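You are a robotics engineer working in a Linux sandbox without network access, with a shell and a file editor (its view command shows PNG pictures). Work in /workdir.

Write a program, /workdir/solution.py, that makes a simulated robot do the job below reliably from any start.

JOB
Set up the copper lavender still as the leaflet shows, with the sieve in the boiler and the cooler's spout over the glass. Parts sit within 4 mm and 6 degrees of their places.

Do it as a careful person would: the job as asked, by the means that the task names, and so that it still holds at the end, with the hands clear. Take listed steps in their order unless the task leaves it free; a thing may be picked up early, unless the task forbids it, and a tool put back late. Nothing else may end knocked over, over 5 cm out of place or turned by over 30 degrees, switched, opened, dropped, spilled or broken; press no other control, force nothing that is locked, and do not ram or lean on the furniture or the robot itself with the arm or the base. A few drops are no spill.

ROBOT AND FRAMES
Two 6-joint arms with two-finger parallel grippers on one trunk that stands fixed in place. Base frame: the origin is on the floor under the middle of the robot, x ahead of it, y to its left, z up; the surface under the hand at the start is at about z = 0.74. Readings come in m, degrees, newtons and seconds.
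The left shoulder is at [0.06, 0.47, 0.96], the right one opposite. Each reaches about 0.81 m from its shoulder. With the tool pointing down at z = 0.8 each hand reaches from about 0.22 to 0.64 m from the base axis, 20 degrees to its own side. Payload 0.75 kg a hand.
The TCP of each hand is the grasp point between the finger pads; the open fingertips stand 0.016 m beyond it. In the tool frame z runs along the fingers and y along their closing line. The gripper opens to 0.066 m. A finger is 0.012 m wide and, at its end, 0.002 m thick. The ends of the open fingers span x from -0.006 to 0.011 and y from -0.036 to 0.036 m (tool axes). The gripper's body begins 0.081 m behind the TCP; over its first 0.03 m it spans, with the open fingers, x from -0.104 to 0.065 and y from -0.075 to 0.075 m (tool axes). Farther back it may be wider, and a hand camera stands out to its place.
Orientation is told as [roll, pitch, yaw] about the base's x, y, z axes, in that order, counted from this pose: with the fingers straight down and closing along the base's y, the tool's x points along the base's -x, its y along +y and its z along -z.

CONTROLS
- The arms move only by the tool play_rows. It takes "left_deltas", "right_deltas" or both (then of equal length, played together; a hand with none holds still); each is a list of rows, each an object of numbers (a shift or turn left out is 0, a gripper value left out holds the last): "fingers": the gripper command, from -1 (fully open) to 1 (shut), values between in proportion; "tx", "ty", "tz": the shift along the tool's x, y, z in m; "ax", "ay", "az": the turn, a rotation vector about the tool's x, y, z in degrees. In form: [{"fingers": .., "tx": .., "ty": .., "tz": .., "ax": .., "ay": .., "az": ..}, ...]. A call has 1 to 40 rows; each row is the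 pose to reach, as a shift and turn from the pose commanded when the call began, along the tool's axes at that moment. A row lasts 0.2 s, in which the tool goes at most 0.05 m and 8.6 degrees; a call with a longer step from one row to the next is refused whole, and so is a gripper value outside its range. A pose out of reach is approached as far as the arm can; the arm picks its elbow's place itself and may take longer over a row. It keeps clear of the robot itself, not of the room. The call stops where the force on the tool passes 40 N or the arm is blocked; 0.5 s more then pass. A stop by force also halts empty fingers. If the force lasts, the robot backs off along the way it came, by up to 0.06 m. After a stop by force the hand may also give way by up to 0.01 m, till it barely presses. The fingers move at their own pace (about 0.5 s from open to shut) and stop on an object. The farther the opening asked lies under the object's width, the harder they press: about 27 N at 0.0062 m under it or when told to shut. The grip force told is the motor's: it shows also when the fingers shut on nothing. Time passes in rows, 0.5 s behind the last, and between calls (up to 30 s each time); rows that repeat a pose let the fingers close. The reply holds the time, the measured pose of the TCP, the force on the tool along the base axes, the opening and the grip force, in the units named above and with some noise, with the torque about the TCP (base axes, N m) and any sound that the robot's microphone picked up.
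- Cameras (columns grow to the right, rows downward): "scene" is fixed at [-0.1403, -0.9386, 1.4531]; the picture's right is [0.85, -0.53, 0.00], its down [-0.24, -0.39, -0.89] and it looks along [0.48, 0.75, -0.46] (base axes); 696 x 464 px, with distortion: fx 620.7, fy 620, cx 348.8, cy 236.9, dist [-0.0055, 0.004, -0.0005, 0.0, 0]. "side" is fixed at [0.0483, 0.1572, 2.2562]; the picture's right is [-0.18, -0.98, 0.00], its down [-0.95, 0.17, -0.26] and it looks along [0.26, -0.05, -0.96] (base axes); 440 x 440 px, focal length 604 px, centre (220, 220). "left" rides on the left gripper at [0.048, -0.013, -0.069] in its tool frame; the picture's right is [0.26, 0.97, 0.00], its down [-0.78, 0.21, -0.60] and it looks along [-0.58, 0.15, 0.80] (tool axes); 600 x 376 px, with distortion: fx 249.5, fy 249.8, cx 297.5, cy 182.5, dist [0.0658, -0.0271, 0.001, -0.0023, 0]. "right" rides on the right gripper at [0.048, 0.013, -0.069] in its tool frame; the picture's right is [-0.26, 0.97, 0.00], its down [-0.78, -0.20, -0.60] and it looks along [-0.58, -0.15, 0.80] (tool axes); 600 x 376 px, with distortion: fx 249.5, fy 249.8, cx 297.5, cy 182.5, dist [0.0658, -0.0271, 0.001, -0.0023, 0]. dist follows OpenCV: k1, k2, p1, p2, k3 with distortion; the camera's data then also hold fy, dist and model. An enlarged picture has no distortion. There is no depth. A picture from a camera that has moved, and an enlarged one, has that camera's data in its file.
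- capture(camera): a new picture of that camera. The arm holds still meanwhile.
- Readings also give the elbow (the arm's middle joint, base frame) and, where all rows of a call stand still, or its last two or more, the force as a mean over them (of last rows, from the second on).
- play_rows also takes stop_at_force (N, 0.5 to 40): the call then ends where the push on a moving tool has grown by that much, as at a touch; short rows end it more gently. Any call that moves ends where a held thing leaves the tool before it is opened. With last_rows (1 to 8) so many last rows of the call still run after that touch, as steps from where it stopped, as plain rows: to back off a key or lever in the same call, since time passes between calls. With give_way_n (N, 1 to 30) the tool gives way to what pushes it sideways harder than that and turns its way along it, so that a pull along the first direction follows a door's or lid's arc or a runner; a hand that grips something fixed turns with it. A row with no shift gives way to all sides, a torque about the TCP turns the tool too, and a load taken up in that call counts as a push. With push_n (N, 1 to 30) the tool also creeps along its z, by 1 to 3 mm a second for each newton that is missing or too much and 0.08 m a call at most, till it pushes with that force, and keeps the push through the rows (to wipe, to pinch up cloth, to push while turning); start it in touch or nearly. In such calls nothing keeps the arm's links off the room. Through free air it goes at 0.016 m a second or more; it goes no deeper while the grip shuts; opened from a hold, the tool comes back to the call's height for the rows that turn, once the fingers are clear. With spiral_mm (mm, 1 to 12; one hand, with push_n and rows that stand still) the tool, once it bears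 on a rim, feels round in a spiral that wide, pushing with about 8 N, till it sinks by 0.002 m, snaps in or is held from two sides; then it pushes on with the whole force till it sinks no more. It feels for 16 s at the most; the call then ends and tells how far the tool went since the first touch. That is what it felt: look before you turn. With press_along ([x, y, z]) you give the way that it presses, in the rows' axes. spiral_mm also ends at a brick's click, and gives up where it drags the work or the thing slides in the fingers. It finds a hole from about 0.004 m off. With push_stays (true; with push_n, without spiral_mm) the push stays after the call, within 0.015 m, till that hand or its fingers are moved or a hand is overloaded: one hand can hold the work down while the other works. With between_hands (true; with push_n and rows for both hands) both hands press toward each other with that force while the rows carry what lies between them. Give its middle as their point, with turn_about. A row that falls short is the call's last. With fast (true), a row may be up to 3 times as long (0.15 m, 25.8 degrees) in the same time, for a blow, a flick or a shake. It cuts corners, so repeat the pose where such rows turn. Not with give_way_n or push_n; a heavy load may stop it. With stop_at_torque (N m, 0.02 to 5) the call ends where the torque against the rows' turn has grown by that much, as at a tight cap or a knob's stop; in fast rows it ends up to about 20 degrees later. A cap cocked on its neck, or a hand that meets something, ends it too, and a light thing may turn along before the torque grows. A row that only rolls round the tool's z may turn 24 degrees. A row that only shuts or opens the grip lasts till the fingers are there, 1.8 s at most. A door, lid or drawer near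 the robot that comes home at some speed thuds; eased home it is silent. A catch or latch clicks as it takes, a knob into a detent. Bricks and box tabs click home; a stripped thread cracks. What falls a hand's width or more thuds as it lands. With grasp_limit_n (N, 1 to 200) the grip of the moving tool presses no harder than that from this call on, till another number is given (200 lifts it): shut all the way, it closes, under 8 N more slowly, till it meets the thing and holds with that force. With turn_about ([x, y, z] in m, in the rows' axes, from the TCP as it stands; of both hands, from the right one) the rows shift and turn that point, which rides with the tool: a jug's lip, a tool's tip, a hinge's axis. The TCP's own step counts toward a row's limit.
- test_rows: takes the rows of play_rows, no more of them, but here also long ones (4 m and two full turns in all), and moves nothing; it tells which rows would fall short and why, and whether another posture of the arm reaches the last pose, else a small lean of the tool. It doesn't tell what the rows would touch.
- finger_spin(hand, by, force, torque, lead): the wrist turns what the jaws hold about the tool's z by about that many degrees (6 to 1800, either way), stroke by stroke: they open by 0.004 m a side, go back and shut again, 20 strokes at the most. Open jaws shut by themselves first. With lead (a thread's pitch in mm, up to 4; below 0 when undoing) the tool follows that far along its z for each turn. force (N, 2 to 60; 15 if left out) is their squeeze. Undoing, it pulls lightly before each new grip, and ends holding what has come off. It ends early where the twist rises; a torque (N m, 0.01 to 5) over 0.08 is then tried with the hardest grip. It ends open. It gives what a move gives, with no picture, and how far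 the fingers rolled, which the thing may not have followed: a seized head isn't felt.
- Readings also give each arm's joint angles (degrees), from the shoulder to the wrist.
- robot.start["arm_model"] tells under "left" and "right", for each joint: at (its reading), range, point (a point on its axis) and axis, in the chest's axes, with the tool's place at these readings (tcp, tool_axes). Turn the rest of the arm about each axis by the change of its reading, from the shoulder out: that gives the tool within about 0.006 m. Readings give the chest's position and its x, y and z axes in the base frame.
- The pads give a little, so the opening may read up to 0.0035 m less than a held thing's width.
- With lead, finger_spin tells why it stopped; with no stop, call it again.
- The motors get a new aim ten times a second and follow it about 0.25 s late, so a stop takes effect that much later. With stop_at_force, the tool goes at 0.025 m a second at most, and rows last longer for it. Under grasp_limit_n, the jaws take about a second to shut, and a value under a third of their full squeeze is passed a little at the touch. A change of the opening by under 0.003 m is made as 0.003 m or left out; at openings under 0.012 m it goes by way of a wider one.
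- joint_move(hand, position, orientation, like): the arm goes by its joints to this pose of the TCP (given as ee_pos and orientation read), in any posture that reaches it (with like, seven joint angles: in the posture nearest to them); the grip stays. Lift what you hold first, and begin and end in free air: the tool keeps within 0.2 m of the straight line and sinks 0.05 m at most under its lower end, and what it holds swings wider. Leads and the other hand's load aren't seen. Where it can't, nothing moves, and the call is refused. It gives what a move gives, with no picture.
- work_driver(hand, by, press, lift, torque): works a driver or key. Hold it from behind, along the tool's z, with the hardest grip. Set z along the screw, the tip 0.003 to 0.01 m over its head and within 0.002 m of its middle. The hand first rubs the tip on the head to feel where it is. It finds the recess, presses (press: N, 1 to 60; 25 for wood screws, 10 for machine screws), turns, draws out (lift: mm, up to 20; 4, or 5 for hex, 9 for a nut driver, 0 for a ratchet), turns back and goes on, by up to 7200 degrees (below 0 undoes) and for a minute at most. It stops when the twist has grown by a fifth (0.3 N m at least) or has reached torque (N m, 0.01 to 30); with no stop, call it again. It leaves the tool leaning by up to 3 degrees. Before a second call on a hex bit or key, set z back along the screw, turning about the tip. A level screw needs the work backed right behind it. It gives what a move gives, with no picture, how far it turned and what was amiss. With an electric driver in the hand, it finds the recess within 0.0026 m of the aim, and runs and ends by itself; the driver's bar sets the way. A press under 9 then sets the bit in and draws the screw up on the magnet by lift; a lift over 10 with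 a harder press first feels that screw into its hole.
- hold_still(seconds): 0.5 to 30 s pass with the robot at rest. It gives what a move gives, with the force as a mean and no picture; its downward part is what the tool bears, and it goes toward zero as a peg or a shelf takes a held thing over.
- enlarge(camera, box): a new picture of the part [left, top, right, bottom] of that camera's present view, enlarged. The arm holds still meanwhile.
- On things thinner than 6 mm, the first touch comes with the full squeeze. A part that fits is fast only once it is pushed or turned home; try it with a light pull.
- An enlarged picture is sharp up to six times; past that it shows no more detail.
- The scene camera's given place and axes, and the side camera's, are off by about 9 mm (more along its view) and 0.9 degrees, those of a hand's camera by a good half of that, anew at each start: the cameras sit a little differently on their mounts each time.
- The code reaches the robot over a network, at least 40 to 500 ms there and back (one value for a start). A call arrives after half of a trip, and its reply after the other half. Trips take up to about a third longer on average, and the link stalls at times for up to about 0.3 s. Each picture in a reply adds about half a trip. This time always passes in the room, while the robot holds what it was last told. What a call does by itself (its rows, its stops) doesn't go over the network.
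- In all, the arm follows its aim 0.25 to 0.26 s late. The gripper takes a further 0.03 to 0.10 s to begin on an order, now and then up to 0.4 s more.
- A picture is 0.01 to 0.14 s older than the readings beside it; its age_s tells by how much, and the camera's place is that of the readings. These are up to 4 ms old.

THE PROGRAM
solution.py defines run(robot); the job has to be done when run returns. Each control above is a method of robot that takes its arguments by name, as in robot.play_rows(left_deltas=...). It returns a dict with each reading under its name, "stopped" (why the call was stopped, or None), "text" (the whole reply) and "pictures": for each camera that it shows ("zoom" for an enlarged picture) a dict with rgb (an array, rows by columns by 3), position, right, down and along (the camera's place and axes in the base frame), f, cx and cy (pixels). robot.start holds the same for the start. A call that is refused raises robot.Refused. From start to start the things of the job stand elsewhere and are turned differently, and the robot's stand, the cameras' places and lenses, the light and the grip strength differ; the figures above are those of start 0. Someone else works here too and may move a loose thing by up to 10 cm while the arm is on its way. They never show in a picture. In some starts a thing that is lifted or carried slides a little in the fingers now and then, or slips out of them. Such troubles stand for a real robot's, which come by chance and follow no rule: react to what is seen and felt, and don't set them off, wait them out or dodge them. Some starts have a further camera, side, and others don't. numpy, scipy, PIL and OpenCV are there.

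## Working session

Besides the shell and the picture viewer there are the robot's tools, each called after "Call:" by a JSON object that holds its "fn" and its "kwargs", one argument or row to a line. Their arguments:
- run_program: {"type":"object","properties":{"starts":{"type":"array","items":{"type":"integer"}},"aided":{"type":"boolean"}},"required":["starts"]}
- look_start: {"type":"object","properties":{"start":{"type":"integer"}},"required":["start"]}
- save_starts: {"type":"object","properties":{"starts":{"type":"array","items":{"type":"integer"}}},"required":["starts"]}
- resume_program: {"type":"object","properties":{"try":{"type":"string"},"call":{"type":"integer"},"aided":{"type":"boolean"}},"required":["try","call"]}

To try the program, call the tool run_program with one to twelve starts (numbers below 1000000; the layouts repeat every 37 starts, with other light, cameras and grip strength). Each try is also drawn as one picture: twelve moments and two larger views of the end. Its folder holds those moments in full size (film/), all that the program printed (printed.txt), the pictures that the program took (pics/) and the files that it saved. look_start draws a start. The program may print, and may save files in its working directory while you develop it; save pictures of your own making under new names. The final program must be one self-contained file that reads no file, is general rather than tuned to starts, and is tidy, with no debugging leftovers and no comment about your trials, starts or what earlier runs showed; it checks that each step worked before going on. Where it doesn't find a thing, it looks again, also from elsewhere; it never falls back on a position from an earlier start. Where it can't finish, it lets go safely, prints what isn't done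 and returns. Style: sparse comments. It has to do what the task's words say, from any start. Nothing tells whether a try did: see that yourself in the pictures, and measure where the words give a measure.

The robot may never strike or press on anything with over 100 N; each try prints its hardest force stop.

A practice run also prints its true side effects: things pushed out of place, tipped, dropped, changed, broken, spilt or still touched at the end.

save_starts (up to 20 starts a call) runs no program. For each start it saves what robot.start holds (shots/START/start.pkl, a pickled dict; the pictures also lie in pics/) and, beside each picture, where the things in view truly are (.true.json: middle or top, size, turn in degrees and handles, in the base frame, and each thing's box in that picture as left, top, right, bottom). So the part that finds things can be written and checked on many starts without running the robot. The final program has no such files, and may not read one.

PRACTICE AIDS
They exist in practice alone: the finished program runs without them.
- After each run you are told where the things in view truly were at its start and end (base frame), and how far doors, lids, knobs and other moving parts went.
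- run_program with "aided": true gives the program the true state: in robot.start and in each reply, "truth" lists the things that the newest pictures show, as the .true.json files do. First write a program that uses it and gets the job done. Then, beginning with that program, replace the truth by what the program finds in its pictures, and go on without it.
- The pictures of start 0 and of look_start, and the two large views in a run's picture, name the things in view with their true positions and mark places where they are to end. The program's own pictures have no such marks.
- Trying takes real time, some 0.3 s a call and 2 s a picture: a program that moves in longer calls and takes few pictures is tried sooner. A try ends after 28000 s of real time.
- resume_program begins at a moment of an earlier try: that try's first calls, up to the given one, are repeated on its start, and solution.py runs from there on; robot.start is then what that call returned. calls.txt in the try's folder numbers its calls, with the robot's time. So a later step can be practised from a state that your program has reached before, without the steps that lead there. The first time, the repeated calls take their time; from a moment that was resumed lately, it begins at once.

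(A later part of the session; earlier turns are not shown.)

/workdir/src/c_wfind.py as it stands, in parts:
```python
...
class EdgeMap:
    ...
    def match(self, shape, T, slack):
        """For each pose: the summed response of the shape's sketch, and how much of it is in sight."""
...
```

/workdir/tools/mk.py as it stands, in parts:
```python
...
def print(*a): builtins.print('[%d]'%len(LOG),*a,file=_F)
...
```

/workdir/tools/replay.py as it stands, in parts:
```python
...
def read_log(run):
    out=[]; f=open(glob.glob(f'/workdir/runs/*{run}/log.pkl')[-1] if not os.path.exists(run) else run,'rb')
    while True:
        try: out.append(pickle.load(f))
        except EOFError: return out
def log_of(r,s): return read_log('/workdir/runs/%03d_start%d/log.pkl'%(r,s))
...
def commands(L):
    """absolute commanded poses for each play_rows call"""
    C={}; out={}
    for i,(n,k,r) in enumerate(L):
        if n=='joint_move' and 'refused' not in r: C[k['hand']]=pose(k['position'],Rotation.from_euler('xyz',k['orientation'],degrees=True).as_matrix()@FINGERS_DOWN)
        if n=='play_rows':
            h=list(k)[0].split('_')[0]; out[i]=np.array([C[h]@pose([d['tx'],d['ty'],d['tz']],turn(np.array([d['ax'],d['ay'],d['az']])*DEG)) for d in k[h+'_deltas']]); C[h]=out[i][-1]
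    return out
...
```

```bash
cd /workdir; grep -v "observe\|mount\|stand \[\|support\|let go" runs/012_start34/dbg.txt | sed -n 1,200p | cut -c1-170 | tail -70; sed -n 375,405p runs/012_start34/calls.txt | cut -c1-200
```

```text
[213] misfit collecting glass [-0.9 -0.1  0.7 -0.7  3.5  0. ] True
[221] found boiler 0.57 [0.686 0.234 0.784] tilt 0 
[221] ===== boiler  489.9
[221] plan boiler  left set down [0.38 0.08 0.74] tilt 0 cost 7.8 width 56 tilts 60u 60u drop 0.0 [ 68. 105.] [ 81. 128.]
[235] closed boiler 0.0544 32.3 [-0.1 -0.4 -0.1 -0.   0.3 -0.1]
[241] the boiler has shifted in the fingers
[242] plan boiler held left set down [0.38 0.08 0.74] tilt 0 cost 7.0 width 55 tilts 60u 61u drop 0.0 [ 82. 125.] [ 82. 129.]
[256] found boiler 0.58 [0.379 0.08  0.772] tilt 0 
[256] ===== boiler  564.7
[256] plan boiler  right seat cost 0.8 width 56 tilts 45u 45u drop 0.0 [71. 90.] [51. 47.]
[270] closed boiler 0.055 31.8 [-0.  -0.5 -0.4 -0.3  0.  -0. ]
[288] down boiler 0.0 [ 0.3 -0.3  0.6  0.   0.2  0. ]
[293] misfit boiler [ 0.3 -0.1 -0.2 -0.  -0.1 -0. ] True
[300] found sieve 0.52 [0.407 0.201 0.757] tilt 0 
[300] ===== sieve  658.6
[300] plan sieve  left set down [0.38 0.08 0.74] tilt 0 cost 7.0 width 13 tilts 0o 0o drop 0.0 [ 92. -21.] [ 71. -19.]
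[312] closed sieve 0.0115 31.4 [ 0.   0.3 -0.2 -0.  -0.2  0.1]
[329] found sieve 0.49 [0.378 0.079 0.757] tilt 0 
[329] ===== sieve  720.6
[329] plan sieve  right seat cost 0.8 width 13 tilts 45u 45u drop 0.0 [  78. -102.] [ 51. -52.]
[342] closed sieve 0.0118 30.7 [ 0.1 -0.1  0.3 -0.1  0.   0. ]
[355] down sieve 0.0 [ 0.2 -0.5  0.5 -0.1  0.1  0. ]
[361] misfit sieve [ 0.6  0.1  0.1 -0.1  0.1 -0. ] True
[368] found column 0.61 [0.639 0.096 0.775] tilt 0 
[368] ===== column  806.9
[368] plan column  left set down [0.38 0.   0.74] tilt 0 cost 9.2 width 56 tilts 45o 45o drop 0.0 [ 53. 137.] [74. 74.]
[383] closed column 0.0548 31.6 [ 0.5 -2.4  4.1 -0.1 -0.   0. ]
[496] found column 0.35 [0.761 0.129 0.775] tilt 17 
[594] not found: column
[677] not found: column
[754] not found: column
[779] found column 0.34 [0.749 0.127 0.778] tilt 16 
[787] found column 0.39 [0.741 0.126 0.78 ] tilt 15 
[787] ===== column  1639.7
[787] no grip brings the column to its place
[795] found column 0.39 [0.739 0.125 0.78 ] tilt 14 
[795] ===== column  1660.3
[795] no grip brings the column to its place
[803] found column 0.41 [0.737 0.125 0.781] tilt 15 
[803] ===== column  1681.0
[803] no grip brings the column to its place
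[811] found column 0.40 [0.736 0.125 0.781] tilt 15 
[811] ===== column  1701.5
[811] no grip brings the column to its place
[819] found column 0.40 [0.739 0.125 0.78 ] tilt 15 
[819] ===== column  1722.6
[819] no grip brings the column to its place
[827] found column 0.40 [0.737 0.125 0.781] tilt 15 
[827] ===== column  1744.1
[827] no grip brings the column to its place
[835] found column 0.40 [0.736 0.125 0.781] tilt 15 
[835] ===== column  1765.7
[835] no grip brings the column to its place
[843] found column 0.41 [0.734 0.124 0.782] tilt 15 
[843] ===== column  1787.3
[843] no grip brings the column to its place
[851] found column 0.41 [0.733 0.124 0.782] tilt 15 
[851] ===== column  1808.5
[851] no grip brings the column to its place
[859] found column 0.41 [0.732 0.124 0.782] tilt 15 
[859] ===== column  1830.0
[859] no grip brings the column to its place
[867] found column 0.41 [0.73  0.124 0.783] tilt 15 
[867] ===== column  1851.2
[867] no grip brings the column to its place
[875] found column 0.42 [0.727 0.123 0.783] tilt 15 
[875] ===== column  1873.4
[875] no grip brings the column to its place
[877] Not done: column, onion head, cooler, cooling coil, swan neck, thermometer
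[877] t 2092.474048614502 343.792217257 1890.0 295.88
375 830.4 s play_rows
376 830.9 s capture
377 833.2 s play_rows
378 835.4 s play_rows
379 837.3 s play_rows
380 839.3 s play_rows
381 840.8 s play_rows
382 843.5 s play_rows
383 845.8 s play_rows
384 846.3 s capture
385 847.1 s enlarge
386 852.6 s play_rows
387 853.0 s capture
388 853.8 s enlarge
389 856.2 s play_rows
390 858.4 s play_rows
391 860.8 s play_rows
392 863.2 s play_rows
393 865.9 s play_rows
394 870.5 s play_rows
395 875.5 s play_rows
396 877.3 s play_rows
397 880.3 s play_rows
398 884.4 s play_rows
399 893.4 s play_rows
400 897.6 s play_rows
401 898.1 s capture
402 898.8 s enlarge
403 900.8 s play_rows
404 901.2 s capture
405 902.0 s enlarge
```

```bash
cd /workdir/tools; export OMP_NUM_THREADS=1 OPENBLAS_NUM_THREADS=1; grep -n "^\[3[6-9][0-9]\]\|^\[4[0-2][0-9]\]" ../runs/012_start34/dbg.txt | cut -c1-330 | head -40; python replay.py 12 34 369 410
```

```text
158:[361] right observe [ 0.5  0.1  0.1 -0.  -0.  -0. ] sd [0.3 0.3 0.3 0.  0.1 0.1] | board 0.87/96 | column 0.67/171 | onion he 0.59/110 | boiler 0.63/492 | sieve 0.58/176 [ 0.5 -0.   0.2 -0.1  0.1 -0. ]
159:[361] misfit sieve [ 0.6  0.1  0.1 -0.1  0.1 -0. ] True
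160:[365] left observe [-0.2 -0.3 -0.3 -0.  -0.1  0.1] sd [0.3 0.2 0.2 0.  0.1 0. ] | board 0.79/136 | stand 0.49/768 | swan nec 0.63/54 | cooler 0.30/17 | spirit b 0.62/58 | cooling  0.36/194 | collecti 0.40/75 | boiler 0.67/109
161:[368] left observe [-0.5 -0.7  0.2 -0.  -0.1 -0. ] sd [0.3 0.3 0.3 0.1 0.1 0.1] | board 0.91/119 | stand 0.56/538 | spirit b 0.57/62 | boiler 0.36/32
162:[368] found column 0.61 [0.639 0.096 0.775] tilt 0 
163:[368] ===== column  806.9
164:[368] plan column  left set down [0.38 0.   0.74] tilt 0 cost 9.2 width 56 tilts 45o 45o drop 0.0 [ 53. 137.] [74. 74.]
165:[372] left observe [-0.6  0.5 -0.1 -0.2 -0.3 -0.1] sd [0.2 0.2 0.2 0.1 0.1 0.1] | stand 0.59/447 | spirit b 0.58/45 | boiler 0.73/40 | column 0.57/819 [-0.1  0.8  0.7 -0.1 -0.1 -0. ]
166:[375] left observe [-0.1  0.1  0.3 -0.1 -0.  -0.1] sd [0.2 0.2 0.2 0.1 0.1 0.1] | stand 0.59/437 | spirit b 0.51/52 | boiler 0.68/39 | column 0.62/808 [ 0.3 -0.  -0.1  0.   0.  -0. ]
167:[377] left observe [ 0.4  0.1  0.   0.  -0.  -0.1] sd [0.2 0.2 0.2 0.1 0.1 0.1] | stand 0.61/270 | spirit b 0.61/55 | column 0.62/384 [ 0.3 -0.3 -0.1 -0.  -0.  -0. ]
168:[383] closed column 0.0548 31.6 [ 0.5 -2.4  4.1 -0.1 -0.   0. ]
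169:[386] left observe [ 0.2 -0.2 -0.5 -0.2 -0.1 -0.1] sd [0.2 0.3 0.2 0.1 0.1 0.1] | stand 0.65/406 | spirit b 0.57/54 | boiler 0.77/32 | column 0.68/789 [ 1.1 -0.  -0.1  0.1  0.1  0.1]
170:[389] left observe [ 0.  -0.2  0.  -0.  -0.  -0.2] sd [0.5 0.7 0.6 0.1 0.2 0.1] | board 0.59/188 | thermome 0.58/79 | column 0.74/789 [-0.  -0.  -0.1  0.   0.   0. ]
171:[396] let go column [-103.    44.8   73.1   11.2   -2.    -1.4]
172:[403] left observe [-0.1 -0.1  0.2  0.   0.1 -0.1] sd [0.4 0.7 0.7 0.1 0.1 0.1] | board 0.65/268 | stand 0.58/442 | onion he 0.46/46 | thermome 0.51/44 | collecti 0.55/66
173:[406] left observe [-0.   0.3 -0.3  0.3  0.   0.1] sd [0.4 0.8 0.7 0.1 0.1 0.1] | board 0.67/272 | stand 0.57/436 | onion he 0.44/43 | thermome 0.54/40 | spirit b 0.22/25 | collecti 0.53/60
174:[409] left observe [ 0.1 -0.1  0.4 -0.1 -0.1 -0. ] sd [0.3 0.7 0.5 0.  0.1 0.1] | board 0.68/400 | stand 0.59/922 | onion he 0.52/140 | thermome 0.56/117 | spirit b 0.34/106 | collecti 0.48/102 | boiler 0.41/27
175:[412] left observe [ 0.   0.1  0.2 -0.1  0.   0.1] sd [0.3 0.7 0.5 0.  0.  0.1] | board 0.66/382 | stand 0.59/925 | onion he 0.53/134 | thermome 0.57/115 | spirit b 0.32/104 | collecti 0.49/98 | boiler 0.47/28
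176:[416] right observe [-0.3 -0.4  1.  -0.   0.  -0. ] sd [0.3 0.3 0.3 0.1 0.1 0. ] | board 0.66/338 | stand 0.59/890 | swan nec 0.53/141 | cooler 0.51/316 | cooling  0.43/559 | collecti 0.47/241
177:[419] right observe [ 0.3 -0.   0.1 -0.  -0.1 -0.1] sd [0.6 0.6 0.4 0.1 0.1 0.1] | board 0.56/358 | swan nec 0.62/474
178:[422] right observe [ 0.  -0.7 -0.3  0.2  0.   0.1] sd [0.6 0.8 0.9 0.2 0.1 0.1] | board 0.56/503 | swan nec 0.62/67
179:[425] right observe [-0.1 -0.9  0.  -0.1 -0.1 -0.1] sd [0.3 0.4 0.5 0.  0.1 0.1] | board 0.67/447 | stand 0.59/713 | swan nec 0.66/91 | cooler 0.54/229 | thermome 0.57/48 | cooling  0.36/446 | collecti 0.42/170 | boiler 0.51/68 | sieve 0.31/39
369 left 38 t 822.6 w 0.066 F 0.1 [-0.3, -1.3, -1.1]  []
372 left 7 t 826.6 w 0.066 F 0.1 [-1.0, 0.5, 1.0]  []
375 left 6 t 830.4 w 0.066 F 0.0 [-1.3, 1.1, -0.2]  []
377 left 5 t 833.2 w 0.066 F 0.0 [1.1, -1.6, -1.3]  []
378 left 5 t 835.4 w 0.066 F 0.1 [2.6, -2.1, -0.7]  []
379 left 5 t 837.3 w 0.066 F 0.2 [-0.4, 1.3, -0.1]  []
380 left 5 t 839.3 w 0.066 F 0.0 [3.1, -3.3, -1.7]  []
381 left 2 t 840.8 w 0.06 F 0.0 [2.6, -2.6, -2.1]  []
382 left 5 t 843.5 w 0.0548 F 31.6 [1.4, -0.6, -0.5]  []
383 left 7 t 845.8 w 0.0548 F 31.0 [2.6, -1.0, -1.8]  []
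386 left 25 t 852.6 w 0.0548 F 31.3 [-0.6, 0.7, 1.6]  []
389 left 9 t 856.2 w 0.0548 F 31.2 [-0.6, 3.9, 2.0]  []
390 left 11 t 858.4 w 0.0548 F 31.3 [-1.9, 3.6, 3.5]  []
391 left 11 t 860.8 w 0.0548 F 31.3 [-0.9, 2.5, 2.1]  []
392 left 12 t 863.2 w 0.0546 F 30.9 [-0.8, 4.0, 2.0]  []
393 left 15 t 865.9 w 0.0546 F 30.3 [-0.6, 1.5, 0.4]  []
394 left 26 t 870.5 w 0.0546 F 31.2 [-1.7, 4.1, 2.3]  []
395 left 28 t 875.5 w 0.054 F 28.6 [-1.8, 3.0, 1.1]  []
396 left 4 t 877.3 w 0.066 F 0.1 [-0.1, 2.1, 2.2]  []
397 left 10 t 880.3 w 0.066 F 0.1 [-1.6, -3.1, -1.2]  []
398 left 16 t 884.4 w 0.066 F 0.0 [-0.5, -1.1, -2.1]  []
399 left 40 t 893.4 w 0.066 F 0.1 [-0.7, 5.6, 0.1]  []
400 left 16 t 897.6 w 0.066 F 0.1 [-0.8, 4.4, -1.1]  []
403 left 25 t 900.8 w 0.066 F 0.0 [0.3, -1.0, 0.0]  []
406 left 32 t 905.3 w 0.066 F 0.1 [-0.2, 1.3, 1.2]  []
409 left 34 t 908.3 w 0.066 F 0.0 [1.1, 3.6, 0.1]  []
```

View /workdir/view/a.png

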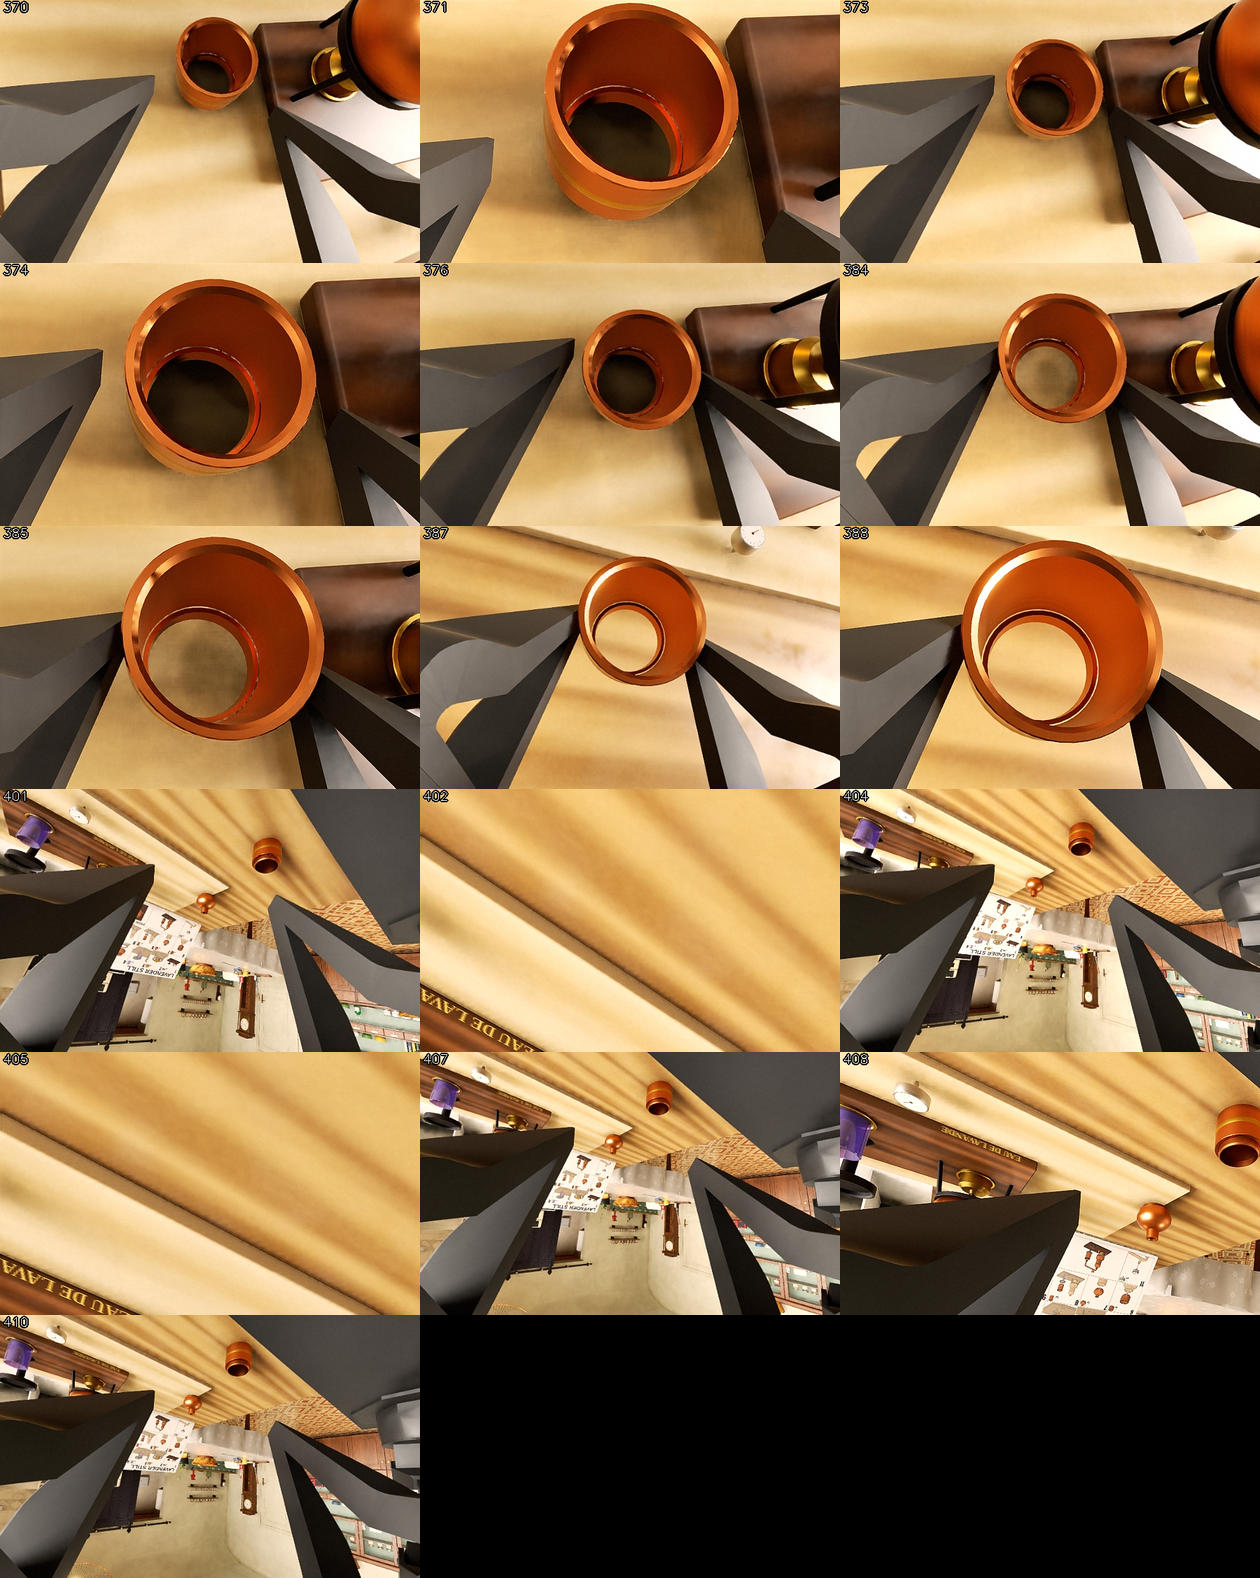

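```bash
cd /workdir; cat src/d_arm.py
```

```text
# ---------------------------------------------------------------- arms
# Joint vectors leave out the reading's idle third joint and count the left arm's rolls like the right's.

UPPER_ARM = np.array([0.0595, 0, 0.3])
FOREARM, WRIST_TO_TCP = 0.3, 0.1997
JOINT_LOW = np.array([-150, -95, 25, -160, 9, -170]) * DEG
JOINT_HIGH = np.array([150, 65, 165, 160, 121, 170]) * DEG
JOINT_WEIGHT = np.array([1, 1, 3, 1, 1, 1])
JOINT_EASE = np.array([20, 15, 25, 50, 15, 30]) * DEG
FINGERS_DOWN = np.diag([-1.0, 1.0, -1.0])
FRICTION = np.array([0.12, 0.85, 0.52, 0.22, 0.36, 0.25]) * DEG
SOFTNESS = np.array([0, 0.13, 0.11, 0.8, 0.45, 1.0]) * DEG


UNITS = np.r_[[MM] * 3, [DEG] * 3]  #dbg
class Trouble(Exception):
    """A step did not go as planned."""


def links(q):
    """Elbow, wrist, tool pose and joint axes at the joints q, seen from the shoulder."""
    R, turns, axes = np.eye(3), [], []
    for k, axis in enumerate((2, 1, 1, 2, 1, 2)):
        R = R @ about(axis, q[..., k])
        turns.append(R)
        axes.append(R[..., axis])
    elbow = turns[1] @ UPPER_ARM
    wrist = elbow + turns[2][..., 2] * FOREARM
    return elbow, wrist, pose(wrist + R[..., 2] * WRIST_TO_TCP, R), np.stack(axes, -2)


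def joints_for(T):
    """Joints for tool poses seen from the shoulder, with the elbow up and the wrist bent."""
    w = T[..., :3, 3] - WRIST_TO_TCP * T[..., :3, 2]
    upper, lean = norm(UPPER_ARM), math.atan2(UPPER_ARM[0], UPPER_ARM[2])
    c = ((w * w).sum(-1) - upper ** 2 - FOREARM ** 2) / (2 * upper * FOREARM)
    bend = np.arccos(np.clip(c, -1, 1))
    q1 = np.arctan2(w[..., 1], w[..., 0])
    q2 = (np.arctan2(norm(w[..., :2]), w[..., 2]) - lean
          - np.arctan2(FOREARM * np.sin(bend), upper + FOREARM * np.cos(bend)))
    M = np.swapaxes(about(2, q1) @ about(1, q2 + lean + bend), -1, -2) @ T[..., :3, :3]
    return np.stack([q1, q2, lean + bend, np.arctan2(M[..., 1, 2], M[..., 0, 2]),
                     np.arccos(np.clip(M[..., 2, 2], -1, 1)), np.arctan2(M[..., 2, 1], -M[..., 2, 0])], -1)


def weight_on(q):
    """Roughly the torque that the arm's own weight puts on each joint."""
    elbow, wrist, T, axes = links(q)
    hand = 0.9 * (0.075 * T[..., :3, 2] - 0.012 * T[..., :3, 0])
    forearm = hand + 1.35 * (wrist - elbow)
    whole = forearm + 2.36 * elbow
    return (np.cross(np.stack([whole, whole, forearm, hand, hand, hand], -2), -9.8 * EZ) * axes).sum(-1)


def strain(Q):
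    """0 for an easy posture, rising towards the joints' limits and infinite beyond them."""
    room = np.minimum(Q - JOINT_LOW, JOINT_HIGH - Q)
    return np.where((room > 0).all(-1), np.maximum(0, 1 - room / JOINT_EASE) ** 2 @ JOINT_WEIGHT, np.inf)


def eased(n):
    s = np.arange(1, n + 1) / n
    return s if n < 3 else (1 - np.cos(math.pi * s)) / 2


def hand_turn(heading, tilt, spin=0.0):
    """Tool axes with the fingers leaning from straight down towards `heading`."""
    return about(2, heading) @ about(1, -np.asarray(tilt)) @ about(2, spin) @ FINGERS_DOWN


def between(A, B, shares):
    """Poses on the straight way from A to B."""
    d = difference(B, A) * np.asarray(shares)[:, None]
    return pose(A[:3, 3] + d[:, :3], turn(d[:, 3:]) @ A[:3, :3])


def offset(x):
    return pose(x[..., :3], turn(x[..., 3:6]))


class Arm:
    """One arm. Its readings are some degrees off, so a model of their errors is learnt from its camera:
    joint offsets, give under weight, the shoulder's place, the tool's, and a part that drifts as it moves."""

    DRIFT = np.r_[[0.7 * MM] * 3, [0.2 * DEG] * 3]
    ERRORS = np.r_[np.array([3.5, 1.5, 1.5, 3.5, 3.5, 3.5]) * DEG, np.array([0, 0.15, 0.25, 0.7, 0.7, 0.7]) * DEG,
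                   np.array([40, 40, 7]) * MM, np.array([0.5, 0.5, 0.5]) * DEG,
                   np.array([2.5, 2.5, 2.5]) * MM, np.array([0.5, 0.5, 0.5]) * DEG, DRIFT]

    def __init__(self, robot, name):
        self.robot, self.name, self.side = robot, name, 1 if name == "left" else -1
        start = robot.start
        self.shoulder = np.array(start["chest position"]) + start["arm_model"][name]["point"][1]
        self.x, self.P = np.zeros(len(self.ERRORS)), np.diag(self.ERRORS ** 2)
        self.push = {1: np.zeros(6), -1: np.zeros(6)}
        self.command = self.reading(start)
        self.q, self.held, self.held_width = joints_for(self.command), None, 0
        self.told_mount = inverse(shifted(self.command, self.shoulder)) @ camera_pose(start["pictures"][name])
        self.mount = Frame(self.told_mount.copy(), cov=spread(5, 0.5))
        self.aim_opening, self.adrift = FULL_OPENING, False
        self.take(start)

    def reading(self, reply):
        R = Rotation.from_euler("xyz", reply[self.name + "_orientation"], degrees=True).as_matrix()
        return pose(reply[self.name + "_ee_pos"] - self.shoulder, R @ FINGERS_DOWN)

    def take(self, reply):
        self.opening = reply[self.name + "_gripper_width"]
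        self.squeeze = reply[self.name + "_grasp_force"]  #dbg
        self.moved_to(joints_for(self.reading(reply)))

    def moved_to(self, q):
        kept = math.exp(-0.02 - norm(q - self.q) / (25 * DEG))
        decay = np.r_[np.ones(24), [kept] * 6]
        self.x, self.P = self.x * decay, self.P * np.outer(decay, decay)
        self.P[24:, 24:] += np.diag(self.DRIFT ** 2 * (1 - kept ** 2))
        self.q = q
        self.renew()

    def renew(self):
        T = self.place(self.q)
        near = self.place(self.q, self.x + 1e-6 * np.eye(len(self.x)))
        self.slopes = np.c_[near[:, :3, 3] - T[:3, 3], turn_of(near[:, :3, :3] @ T[:3, :3].T)].T / 1e-6
        self.tool = Frame(T, cov=self.slopes @ self.P @ self.slopes.T)
        if self.held:
            self.held.parent = self.tool

    def learn(self, seen):
        """Takes in the tool's pose and spread as fitted to a picture."""
        before = self.x
        self.renew()
        for _ in range(3):
            gain = self.P @ self.slopes.T @ np.linalg.inv(self.tool.cov)
            self.x = before + gain @ (difference(seen.T, self.tool.T) + self.slopes @ (self.x - before))
            rest = np.eye(len(before)) - gain @ self.slopes
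            self.renew()
        self.P = rest @ self.P @ rest.T + gain @ (seen.cov + spread(0.3, 0.08)) @ gain.T
        self.renew()

    def place(self, q, x=None):
        """Where the tool truly is at the read joints q."""
        x = self.x if x is None else x
        T = links(q + x[..., :6] + x[..., 6:12] * weight_on(q))[2]
        return shifted(offset(x[..., 12:18]) @ T @ offset(x[..., 18:24] + x[..., 24:]), self.shoulder)

    def joints(self, T):
        """The joints to read with the tool truly at T."""
        x = self.x
        q = joints_for(inverse(offset(x[12:18])) @ shifted(T, -self.shoulder) @ inverse(offset(x[18:24] + x[24:])))
        stretched = q[..., 2] < 11.3 * DEG
        q = q - x[:6]
        q = q - x[6:12] * weight_on(q - x[6:12] * weight_on(q))
        q[..., 2] = np.where(stretched, 0, q[..., 2])
        return q

    def fingers(self, tool=None):
        return [Body("finger", FINGERS[s], pose(EY * s * self.opening / 2), tool or self.tool) for s in (-1, 1)]

    def still_holds(self):
        return self.opening > max(self.held_width - 0.006, 0.35 * self.held_width)

    def holding_pose(self):
        """The command that keeps the arm where it is."""
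        return links(self.q - SOFTNESS * weight_on(self.q) + (self.push[1] + self.push[-1]) / 2)[2]

    def play(self, commands, openings=None):
        """Plays commanded poses, splitting steps that are too long for a row."""
        rows, last = [], self.command
        for k, T in enumerate(commands):
            d = difference(T, last)
            n = int(max(norm(d[:3]) / 0.048, norm(d[3:]) / (8.2 * DEG))) + 1
            self.aim_opening = self.aim_opening if openings is None else openings[k]
            rows += [(M, self.aim_opening) for M in between(last, T, np.arange(1, n + 1) / n)]
            last = T
        for k in range(0, len(rows), 40):
            deltas = []
            for T, opening in rows[k:k + 40]:
                D = inverse(self.command) @ T
                values = np.r_[D[:3, 3], turn_of(D) / DEG, np.clip(1 - 2 * opening / FULL_OPENING, -1, 1)]
                deltas.append(dict(zip(("tx", "ty", "tz", "ax", "ay", "az", "fingers"), values.tolist())))
            reply = self.robot.play_rows(**{self.name + "_deltas": deltas})
            self.command = T
            self.take(reply)
            if reply["stopped"]:
                self.command, self.adrift = self.holding_pose(), True
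                raise Trouble(f"the {self.name} arm stopped: {reply['stopped']}")

    def follow(self, Q, free=True):
        """Moves through the joint rows Q. Each joint's command leads it by its friction and then relaxes;
        in free air the lead is corrected by how far off the joint ends."""
        Q = np.r_[self.q[None], Q]
        steps = np.diff(Q, axis=0)
        ways = np.sign(steps) * (np.abs(steps).sum(0) > 0.02 * DEG)
        ways = np.r_[ways[:1], ways, ways[-1:], ways[-1:], np.zeros((1, 6))]
        Q = np.r_[Q, Q[-1:], Q[-1:], Q[-1:]]
        lead = ways * FRICTION + (1 + ways) / 2 * self.push[1] + (1 - ways) / 2 * self.push[-1]
        self.play(links(Q - SOFTNESS * weight_on(Q) + lead)[2])
        if free:
            miss = np.clip(Q[-1] - self.q, -0.5 * DEG, 0.5 * DEG)
            for way in (1, -1):
                self.push[way] = np.clip(self.push[way] + 0.6 * miss * (ways[-2] == way), -1.5 * DEG, 1.5 * DEG)

    def go(self, T, speed=0.1, free=True):
        """Moves the tool straight to T."""
        d = difference(T, self.tool.T)
        n = int(max(norm(d[:3]), norm(d[3:]) * 0.2) / speed / 0.2) + 1
        Q = self.joints(between(self.tool.T, T, eased(n)))
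        if (Q[:, 2] < 16 * DEG).any() or np.abs(np.diff(np.r_[self.q[None], Q], axis=0)).max() > 1:
            raise Trouble(f"the {self.name} arm can't go straight there")
        self.follow(Q, free)

    def creep(self, T, pivot=np.zeros(3), within=0.0008):
        """Goes to T, and corrects by the joint readings till the tool's point `pivot` is nearly there."""
        for _ in range(4):
            miss = difference(T, self.tool.T, pivot)
            if norm(miss[:2]) < within and abs(miss[2]) < 2 * within and norm(miss[3:]) < 0.8 * DEG:
                return
            self.go(T, 0.06)
            within *= 1.15

    def set_opening(self, opening, step=0.008):
        n = int(abs(opening - self.opening) / step) + 1
        self.play([self.command] * (n + 1), np.r_[np.linspace(self.opening, opening, n + 1)[1:], opening])

    def jump(self, T):
        """Goes to T by the robot's own joint move, which also tells what is commanded."""
        q = np.insert(joints_for(shifted(T, -self.shoulder)), 2, 0) / DEG
        q = q * (np.array([-1, 1, 1, 1, -1, 1, -1]) if self.side > 0 else 1)
        angles = Rotation.from_matrix(T[:3, :3] @ FINGERS_DOWN).as_euler("xyz", degrees=True)
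        self.take(self.robot.joint_move(hand=self.name, position=T[:3, 3].tolist(), orientation=angles.tolist(),
                                        like=q.tolist()))
        self.command, self.adrift = shifted(T, -self.shoulder), False

    def picture(self, box=None):
        if box is None:
            pic = self.robot.capture(camera=self.name)["pictures"][self.name]
        else:
            pic = self.robot.enlarge(camera=self.name, box=box)["pictures"]["zoom"]
        view = View(pic, Frame(self.mount.T, self.tool))
        view.screens = self.fingers()
        return view

    def close_up(self, wide, point, radius):
        """An enlarged picture of the surroundings of a point, if the wide picture shows it."""
        uv = wide.project(point)
        if not wide.inside(uv, -20):
            return []
        half = np.clip(radius * wide.f[0] / norm(point - wide.eye()), 32, 130) * wide.size / wide.size[1]
        uv = np.clip(uv, half, wide.size - half)
        return [self.picture([int(v) for v in np.r_[uv - half, uv + half]])]

    def calibrate(self):
        """Finds how the camera sits on the hand, from the fingers in its pictures."""
        for opening in (0.033, 0.05, FULL_OPENING):
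            self.set_opening(opening, 0.017)
            view = self.picture()
            view.frame, view.screens = self.mount, []
            self.mount.cov = self.mount.cov + spread(0.5, 0.1)
            edges = fit([view], self.fingers(Frame(np.eye(4))), [self.mount])
            print(self.name, "mount", (difference(self.mount.T, self.told_mount) / UNITS).round(2), agreement(edges))  #dbg
```

```bash
cd /workdir/tools; export OMP_NUM_THREADS=1 OPENBLAS_NUM_THREADS=1; cat > /tmp/q.py <<'E'
import sys; sys.path.insert(0,'/workdir/tools')
from replay import *
L=log_of(12,34); C=commands(L)
for i in list(range(369,400)):
    if L[i][0]=='play_rows':
        x=L[i][2]; print(i,C[i][-1][:3,3].round(3),x['left_ee_pos'],x['left_orientation'],x['left_joint angles'],x['left_elbow'])
print(L[390][2]['text'])
print(L[395][2]['text'])
E
python /tmp/q.py
```

```text
369 [0.595 0.069 0.844] [0.5909, 0.0729, 0.8249] [-2.3, 45.1, 156.9] [41.3, 49.3, 0.0, 69.6, -41.1, 23.2, -128.2] [0.26, 0.294, 1.1109]
372 [0.619 0.061 0.823] [0.6157, 0.0637, 0.8092] [-2.1, 45.5, 157.2] [40.3, 56.0, 0.0, 59.4, -36.0, 25.2, -134.1] [0.2749, 0.2869, 1.0779]
375 [0.633 0.056 0.808] [0.6301, 0.0606, 0.792] [-2.2, 45.3, 157.1] [39.6, 61.1, 0.0, 52.5, -32.9, 26.5, -138.0] [0.285, 0.284, 1.053]
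377 [0.632 0.056 0.808] [0.6281, 0.0599, 0.7878] [-2.2, 45.2, 157.2] [39.8, 61.4, 0.0, 52.7, -33.4, 26.3, -137.2] [0.2839, 0.283, 1.051]
378 [0.632 0.056 0.809] [0.6272, 0.0604, 0.787] [-2.7, 45.0, 156.9] [39.9, 61.4, 0.0, 52.9, -33.8, 26.5, -137.0] [0.2839, 0.283, 1.051]
379 [0.633 0.055 0.81 ] [0.6293, 0.0604, 0.7897] [-2.0, 45.3, 157.7] [39.8, 61.4, 0.0, 52.5, -33.7, 26.5, -136.7] [0.2839, 0.283, 1.051]
380 [0.633 0.055 0.81 ] [0.6274, 0.0611, 0.786] [-2.5, 45.2, 156.8] [39.8, 61.3, 0.0, 53.3, -34.2, 25.9, -136.6] [0.2842, 0.2829, 1.052]
381 [0.633 0.055 0.81 ] [0.6271, 0.061, 0.7859] [-2.3, 45.1, 157.1] [39.8, 61.3, 0.0, 53.4, -34.0, 25.9, -136.6] [0.2842, 0.2829, 1.052]
382 [0.633 0.055 0.81 ] [0.628, 0.0618, 0.7866] [-2.3, 45.3, 157.1] [39.7, 61.2, 0.0, 53.5, -34.3, 25.7, -136.3] [0.2841, 0.2842, 1.052]
383 [0.632 0.058 0.827] [0.6275, 0.0628, 0.8038] [-2.4, 45.2, 157.1] [39.7, 59.1, 0.0, 54.3, -32.8, 27.0, -138.1] [0.282, 0.2861, 1.0631]
386 [ 0.368 -0.033  0.812] [0.3277, -0.0254, 0.8355] [-0.8, 46.3, 175.4] [75.8, 43.7, 0.0, 79.1, -56.3, 56.1, -75.8] [0.1221, 0.2279, 1.1359]
389 [ 0.37  -0.033  0.811] [0.3219, -0.0209, 0.8379] [-2.7, 46.2, 173.7] [76.3, 42.7, 0.0, 80.5, -56.1, 56.8, -76.4] [0.118, 0.2301, 1.1399]
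390 [ 0.371 -0.033  0.811] [0.3124, -0.0184, 0.8419] [-4.9, 46.4, 171.4] [77.5, 41.8, 0.0, 81.4, -55.9, 58.1, -77.2] [0.1131, 0.2309, 1.1439]
391 [ 0.373 -0.033  0.81 ] [0.3069, -0.0123, 0.8426] [-5.5, 46.4, 171.5] [78.1, 41.1, 0.0, 82.9, -56.0, 58.9, -76.1] [0.1101, 0.2331, 1.147]
392 [ 0.374 -0.033  0.81 ] [0.2992, -0.0068, 0.8433] [-8.7, 46.4, 168.9] [79.0, 40.6, 0.0, 83.9, -55.9, 60.5, -77.0] [0.1059, 0.2341, 1.1488]
393 [ 0.376 -0.034  0.793] [0.2821, 0.0036, 0.8451] [-12.2, 46.7, 166.3] [81.1, 39.3, 0.0, 86.4, -56.0, 63.0, -76.3] [0.0969, 0.2371, 1.1539]
394 [ 0.376 -0.035  0.789] [0.2716, 0.0102, 0.8462] [-14.5, 46.7, 164.2] [82.4, 38.4, 0.0, 88.2, -56.1, 64.2, -76.1] [0.0911, 0.2389, 1.1579]
395 [ 0.376 -0.035  0.785] [0.2645, 0.0168, 0.8479] [-16.7, 46.9, 162.5] [83.4, 37.7, 0.0, 89.7, -56.3, 65.4, -75.9] [0.0861, 0.241, 1.1611]
396 [ 0.376 -0.035  0.785] [0.2646, 0.0166, 0.8479] [-16.8, 46.9, 162.4] [83.4, 37.8, 0.0, 89.6, -56.3, 65.4, -76.0] [0.0861, 0.241, 1.1611]
397 [0.258 0.006 0.873] [0.1457, 0.0386, 0.9327] [-33.7, 45.1, 149.3] [98.8, 30.9, 0.0, 86.2, -48.9, 89.7, -85.0] [0.029, 0.267, 1.187]
398 [0.233 0.004 0.895] [0.1218, 0.0345, 0.9466] [-34.7, 45.1, 148.8] [101.6, 31.6, 0.0, 82.3, -47.9, 94.3, -86.0] [0.0179, 0.266, 1.1841]
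399 [ 0.255 -0.04   0.931] [0.1385, -0.0178, 0.9854] [34.1, -21.2, -34.4] [93.6, 42.7, 0.0, 47.3, -35.2, 109.1, 59.6] [0.045, 0.2229, 1.14]
t: 858.4
left_ee_pos: [0.3124, -0.0184, 0.8419]
left_orientation: [-4.9, 46.4, 171.4]
left_contact_force: [-1.9, 3.6, 3.5]
left_torque: [0.09, 0.59, -0.1]
left_gripper_width: 0.0548
left_grasp_force: 31.3
left_joint angles: [77.5, 41.8, 0.0, 81.4, -55.9, 58.1, -77.2]
left_elbow: [0.1131, 0.2309, 1.1439]
left hand out of reach, approached as far as the arm can: row 6 (row 6: the arm would meet the robot's body; short by 0.005 m and 0.0 degrees)
right_ee_pos: [0.3029, -0.5169, 1.1247]
right_orientation: [1.2, -13.5, 1.7]
right_contact_force: [-1.1, -0.1, -0.2]
right_torque: [-0.02, 0.02, -0.03]
right_gripper_width: 0.0406
right_grasp_force: 0.0
right_joint angles: [-15.0, -28.1, 0.0, 105.3, 5.0, 90.3, -16.3]
right_elbow: [-0.026, -0.4468, 1.253]
left joints allow a turn about the tool's z of: [0.0, 0.0]
chest position: [-0.0001, 0.0001, 0.96]
chest axes: [[1.0, 0.0, 0.0], [0.0, 1.0, 0.0], [0.0, 0.0, 1.0]]
t: 875.5
left_ee_pos: [0.2645, 0.0168, 0.8479]
left_orientation: [-16.7, 46.9, 162.5]
left_contact_force: [-1.8, 3.0, 1.1]
left_torque: [-0.04, 0.24, -0.04]
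left_gripper_width: 0.054
left_grasp_force: 28.6
left_joint angles: [83.4, 37.7, 0.0, 89.7, -56.3, 65.4, -75.9]
left_elbow: [0.0861, 0.241, 1.1611]
left hand out of reach, approached as far as the arm can: row 20 (row 20: the arm would meet the robot's body; short by 0.009 m and 1.0 degrees)
right_ee_pos: [0.3029, -0.517, 1.1247]
right_orientation: [1.2, -13.5, 1.7]
right_contact_force: [-0.4, 1.2, -0.5]
right_torque: [0.0, 0.0, 0.03]
right_gripper_width: 0.0406
right_grasp_force: 0.0
right_joint angles: [-15.0, -28.1, 0.0, 105.3, 5.0, 90.3, -16.3]
right_elbow: [-0.026, -0.4468, 1.253]
left joints allow a turn about the tool's z of: [100.0, 0.0]
chest position: [-0.0001, 0.0001, 0.96]
chest axes: [[1.0, 0.0, 0.0], [0.0, 1.0, 0.0], [0.0, 0.0, 1.0]]
```

```bash
cd /workdir/tools; export OMP_NUM_THREADS=1 OPENBLAS_NUM_THREADS=1; cat > /tmp/q.py <<'E'
import sys; sys.path.insert(0,'/workdir/tools')
from replay import *
import re,collections
kinds=collections.Counter()
for f in sorted(glob.glob('/workdir/runs/*/log.pkl')):
    L=read_log(f); n=0
    for i,(m,k,x) in enumerate(L):
        for l in x.get('text','').split('\n'):
            if not re.match(r'^(t|(left|right)_\w+( angles)?|chest \w+):',l):
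                kinds[re.sub(r'-?[\d.]+','#',l)[:200]]+=1
            if 'out of reach' in l:
                h=l.split()[0]; n+=1
                if n<3: print(f[14:27],i,l[:200].replace('hand out of reach, approached as far as the arm can',''),x[h+'_joint angles'],x[h+'_elbow'],x[h+'_ee_pos'], x['stopped'])
    if n: print('  total',n)
for k,v in kinds.most_common(40): print(v,k)
print(L[0][2].keys())
print(L[0][2]['text'][:3000])
E
python /tmp/q.py
```

```text
Traceback (most recent call last):
  File "/tmp/q.py", line 7, in <module>
    for i,(m,k,x) in enumerate(L):
          ^^^^^^^
ValueError: too many values to unpack (expected 3)
```

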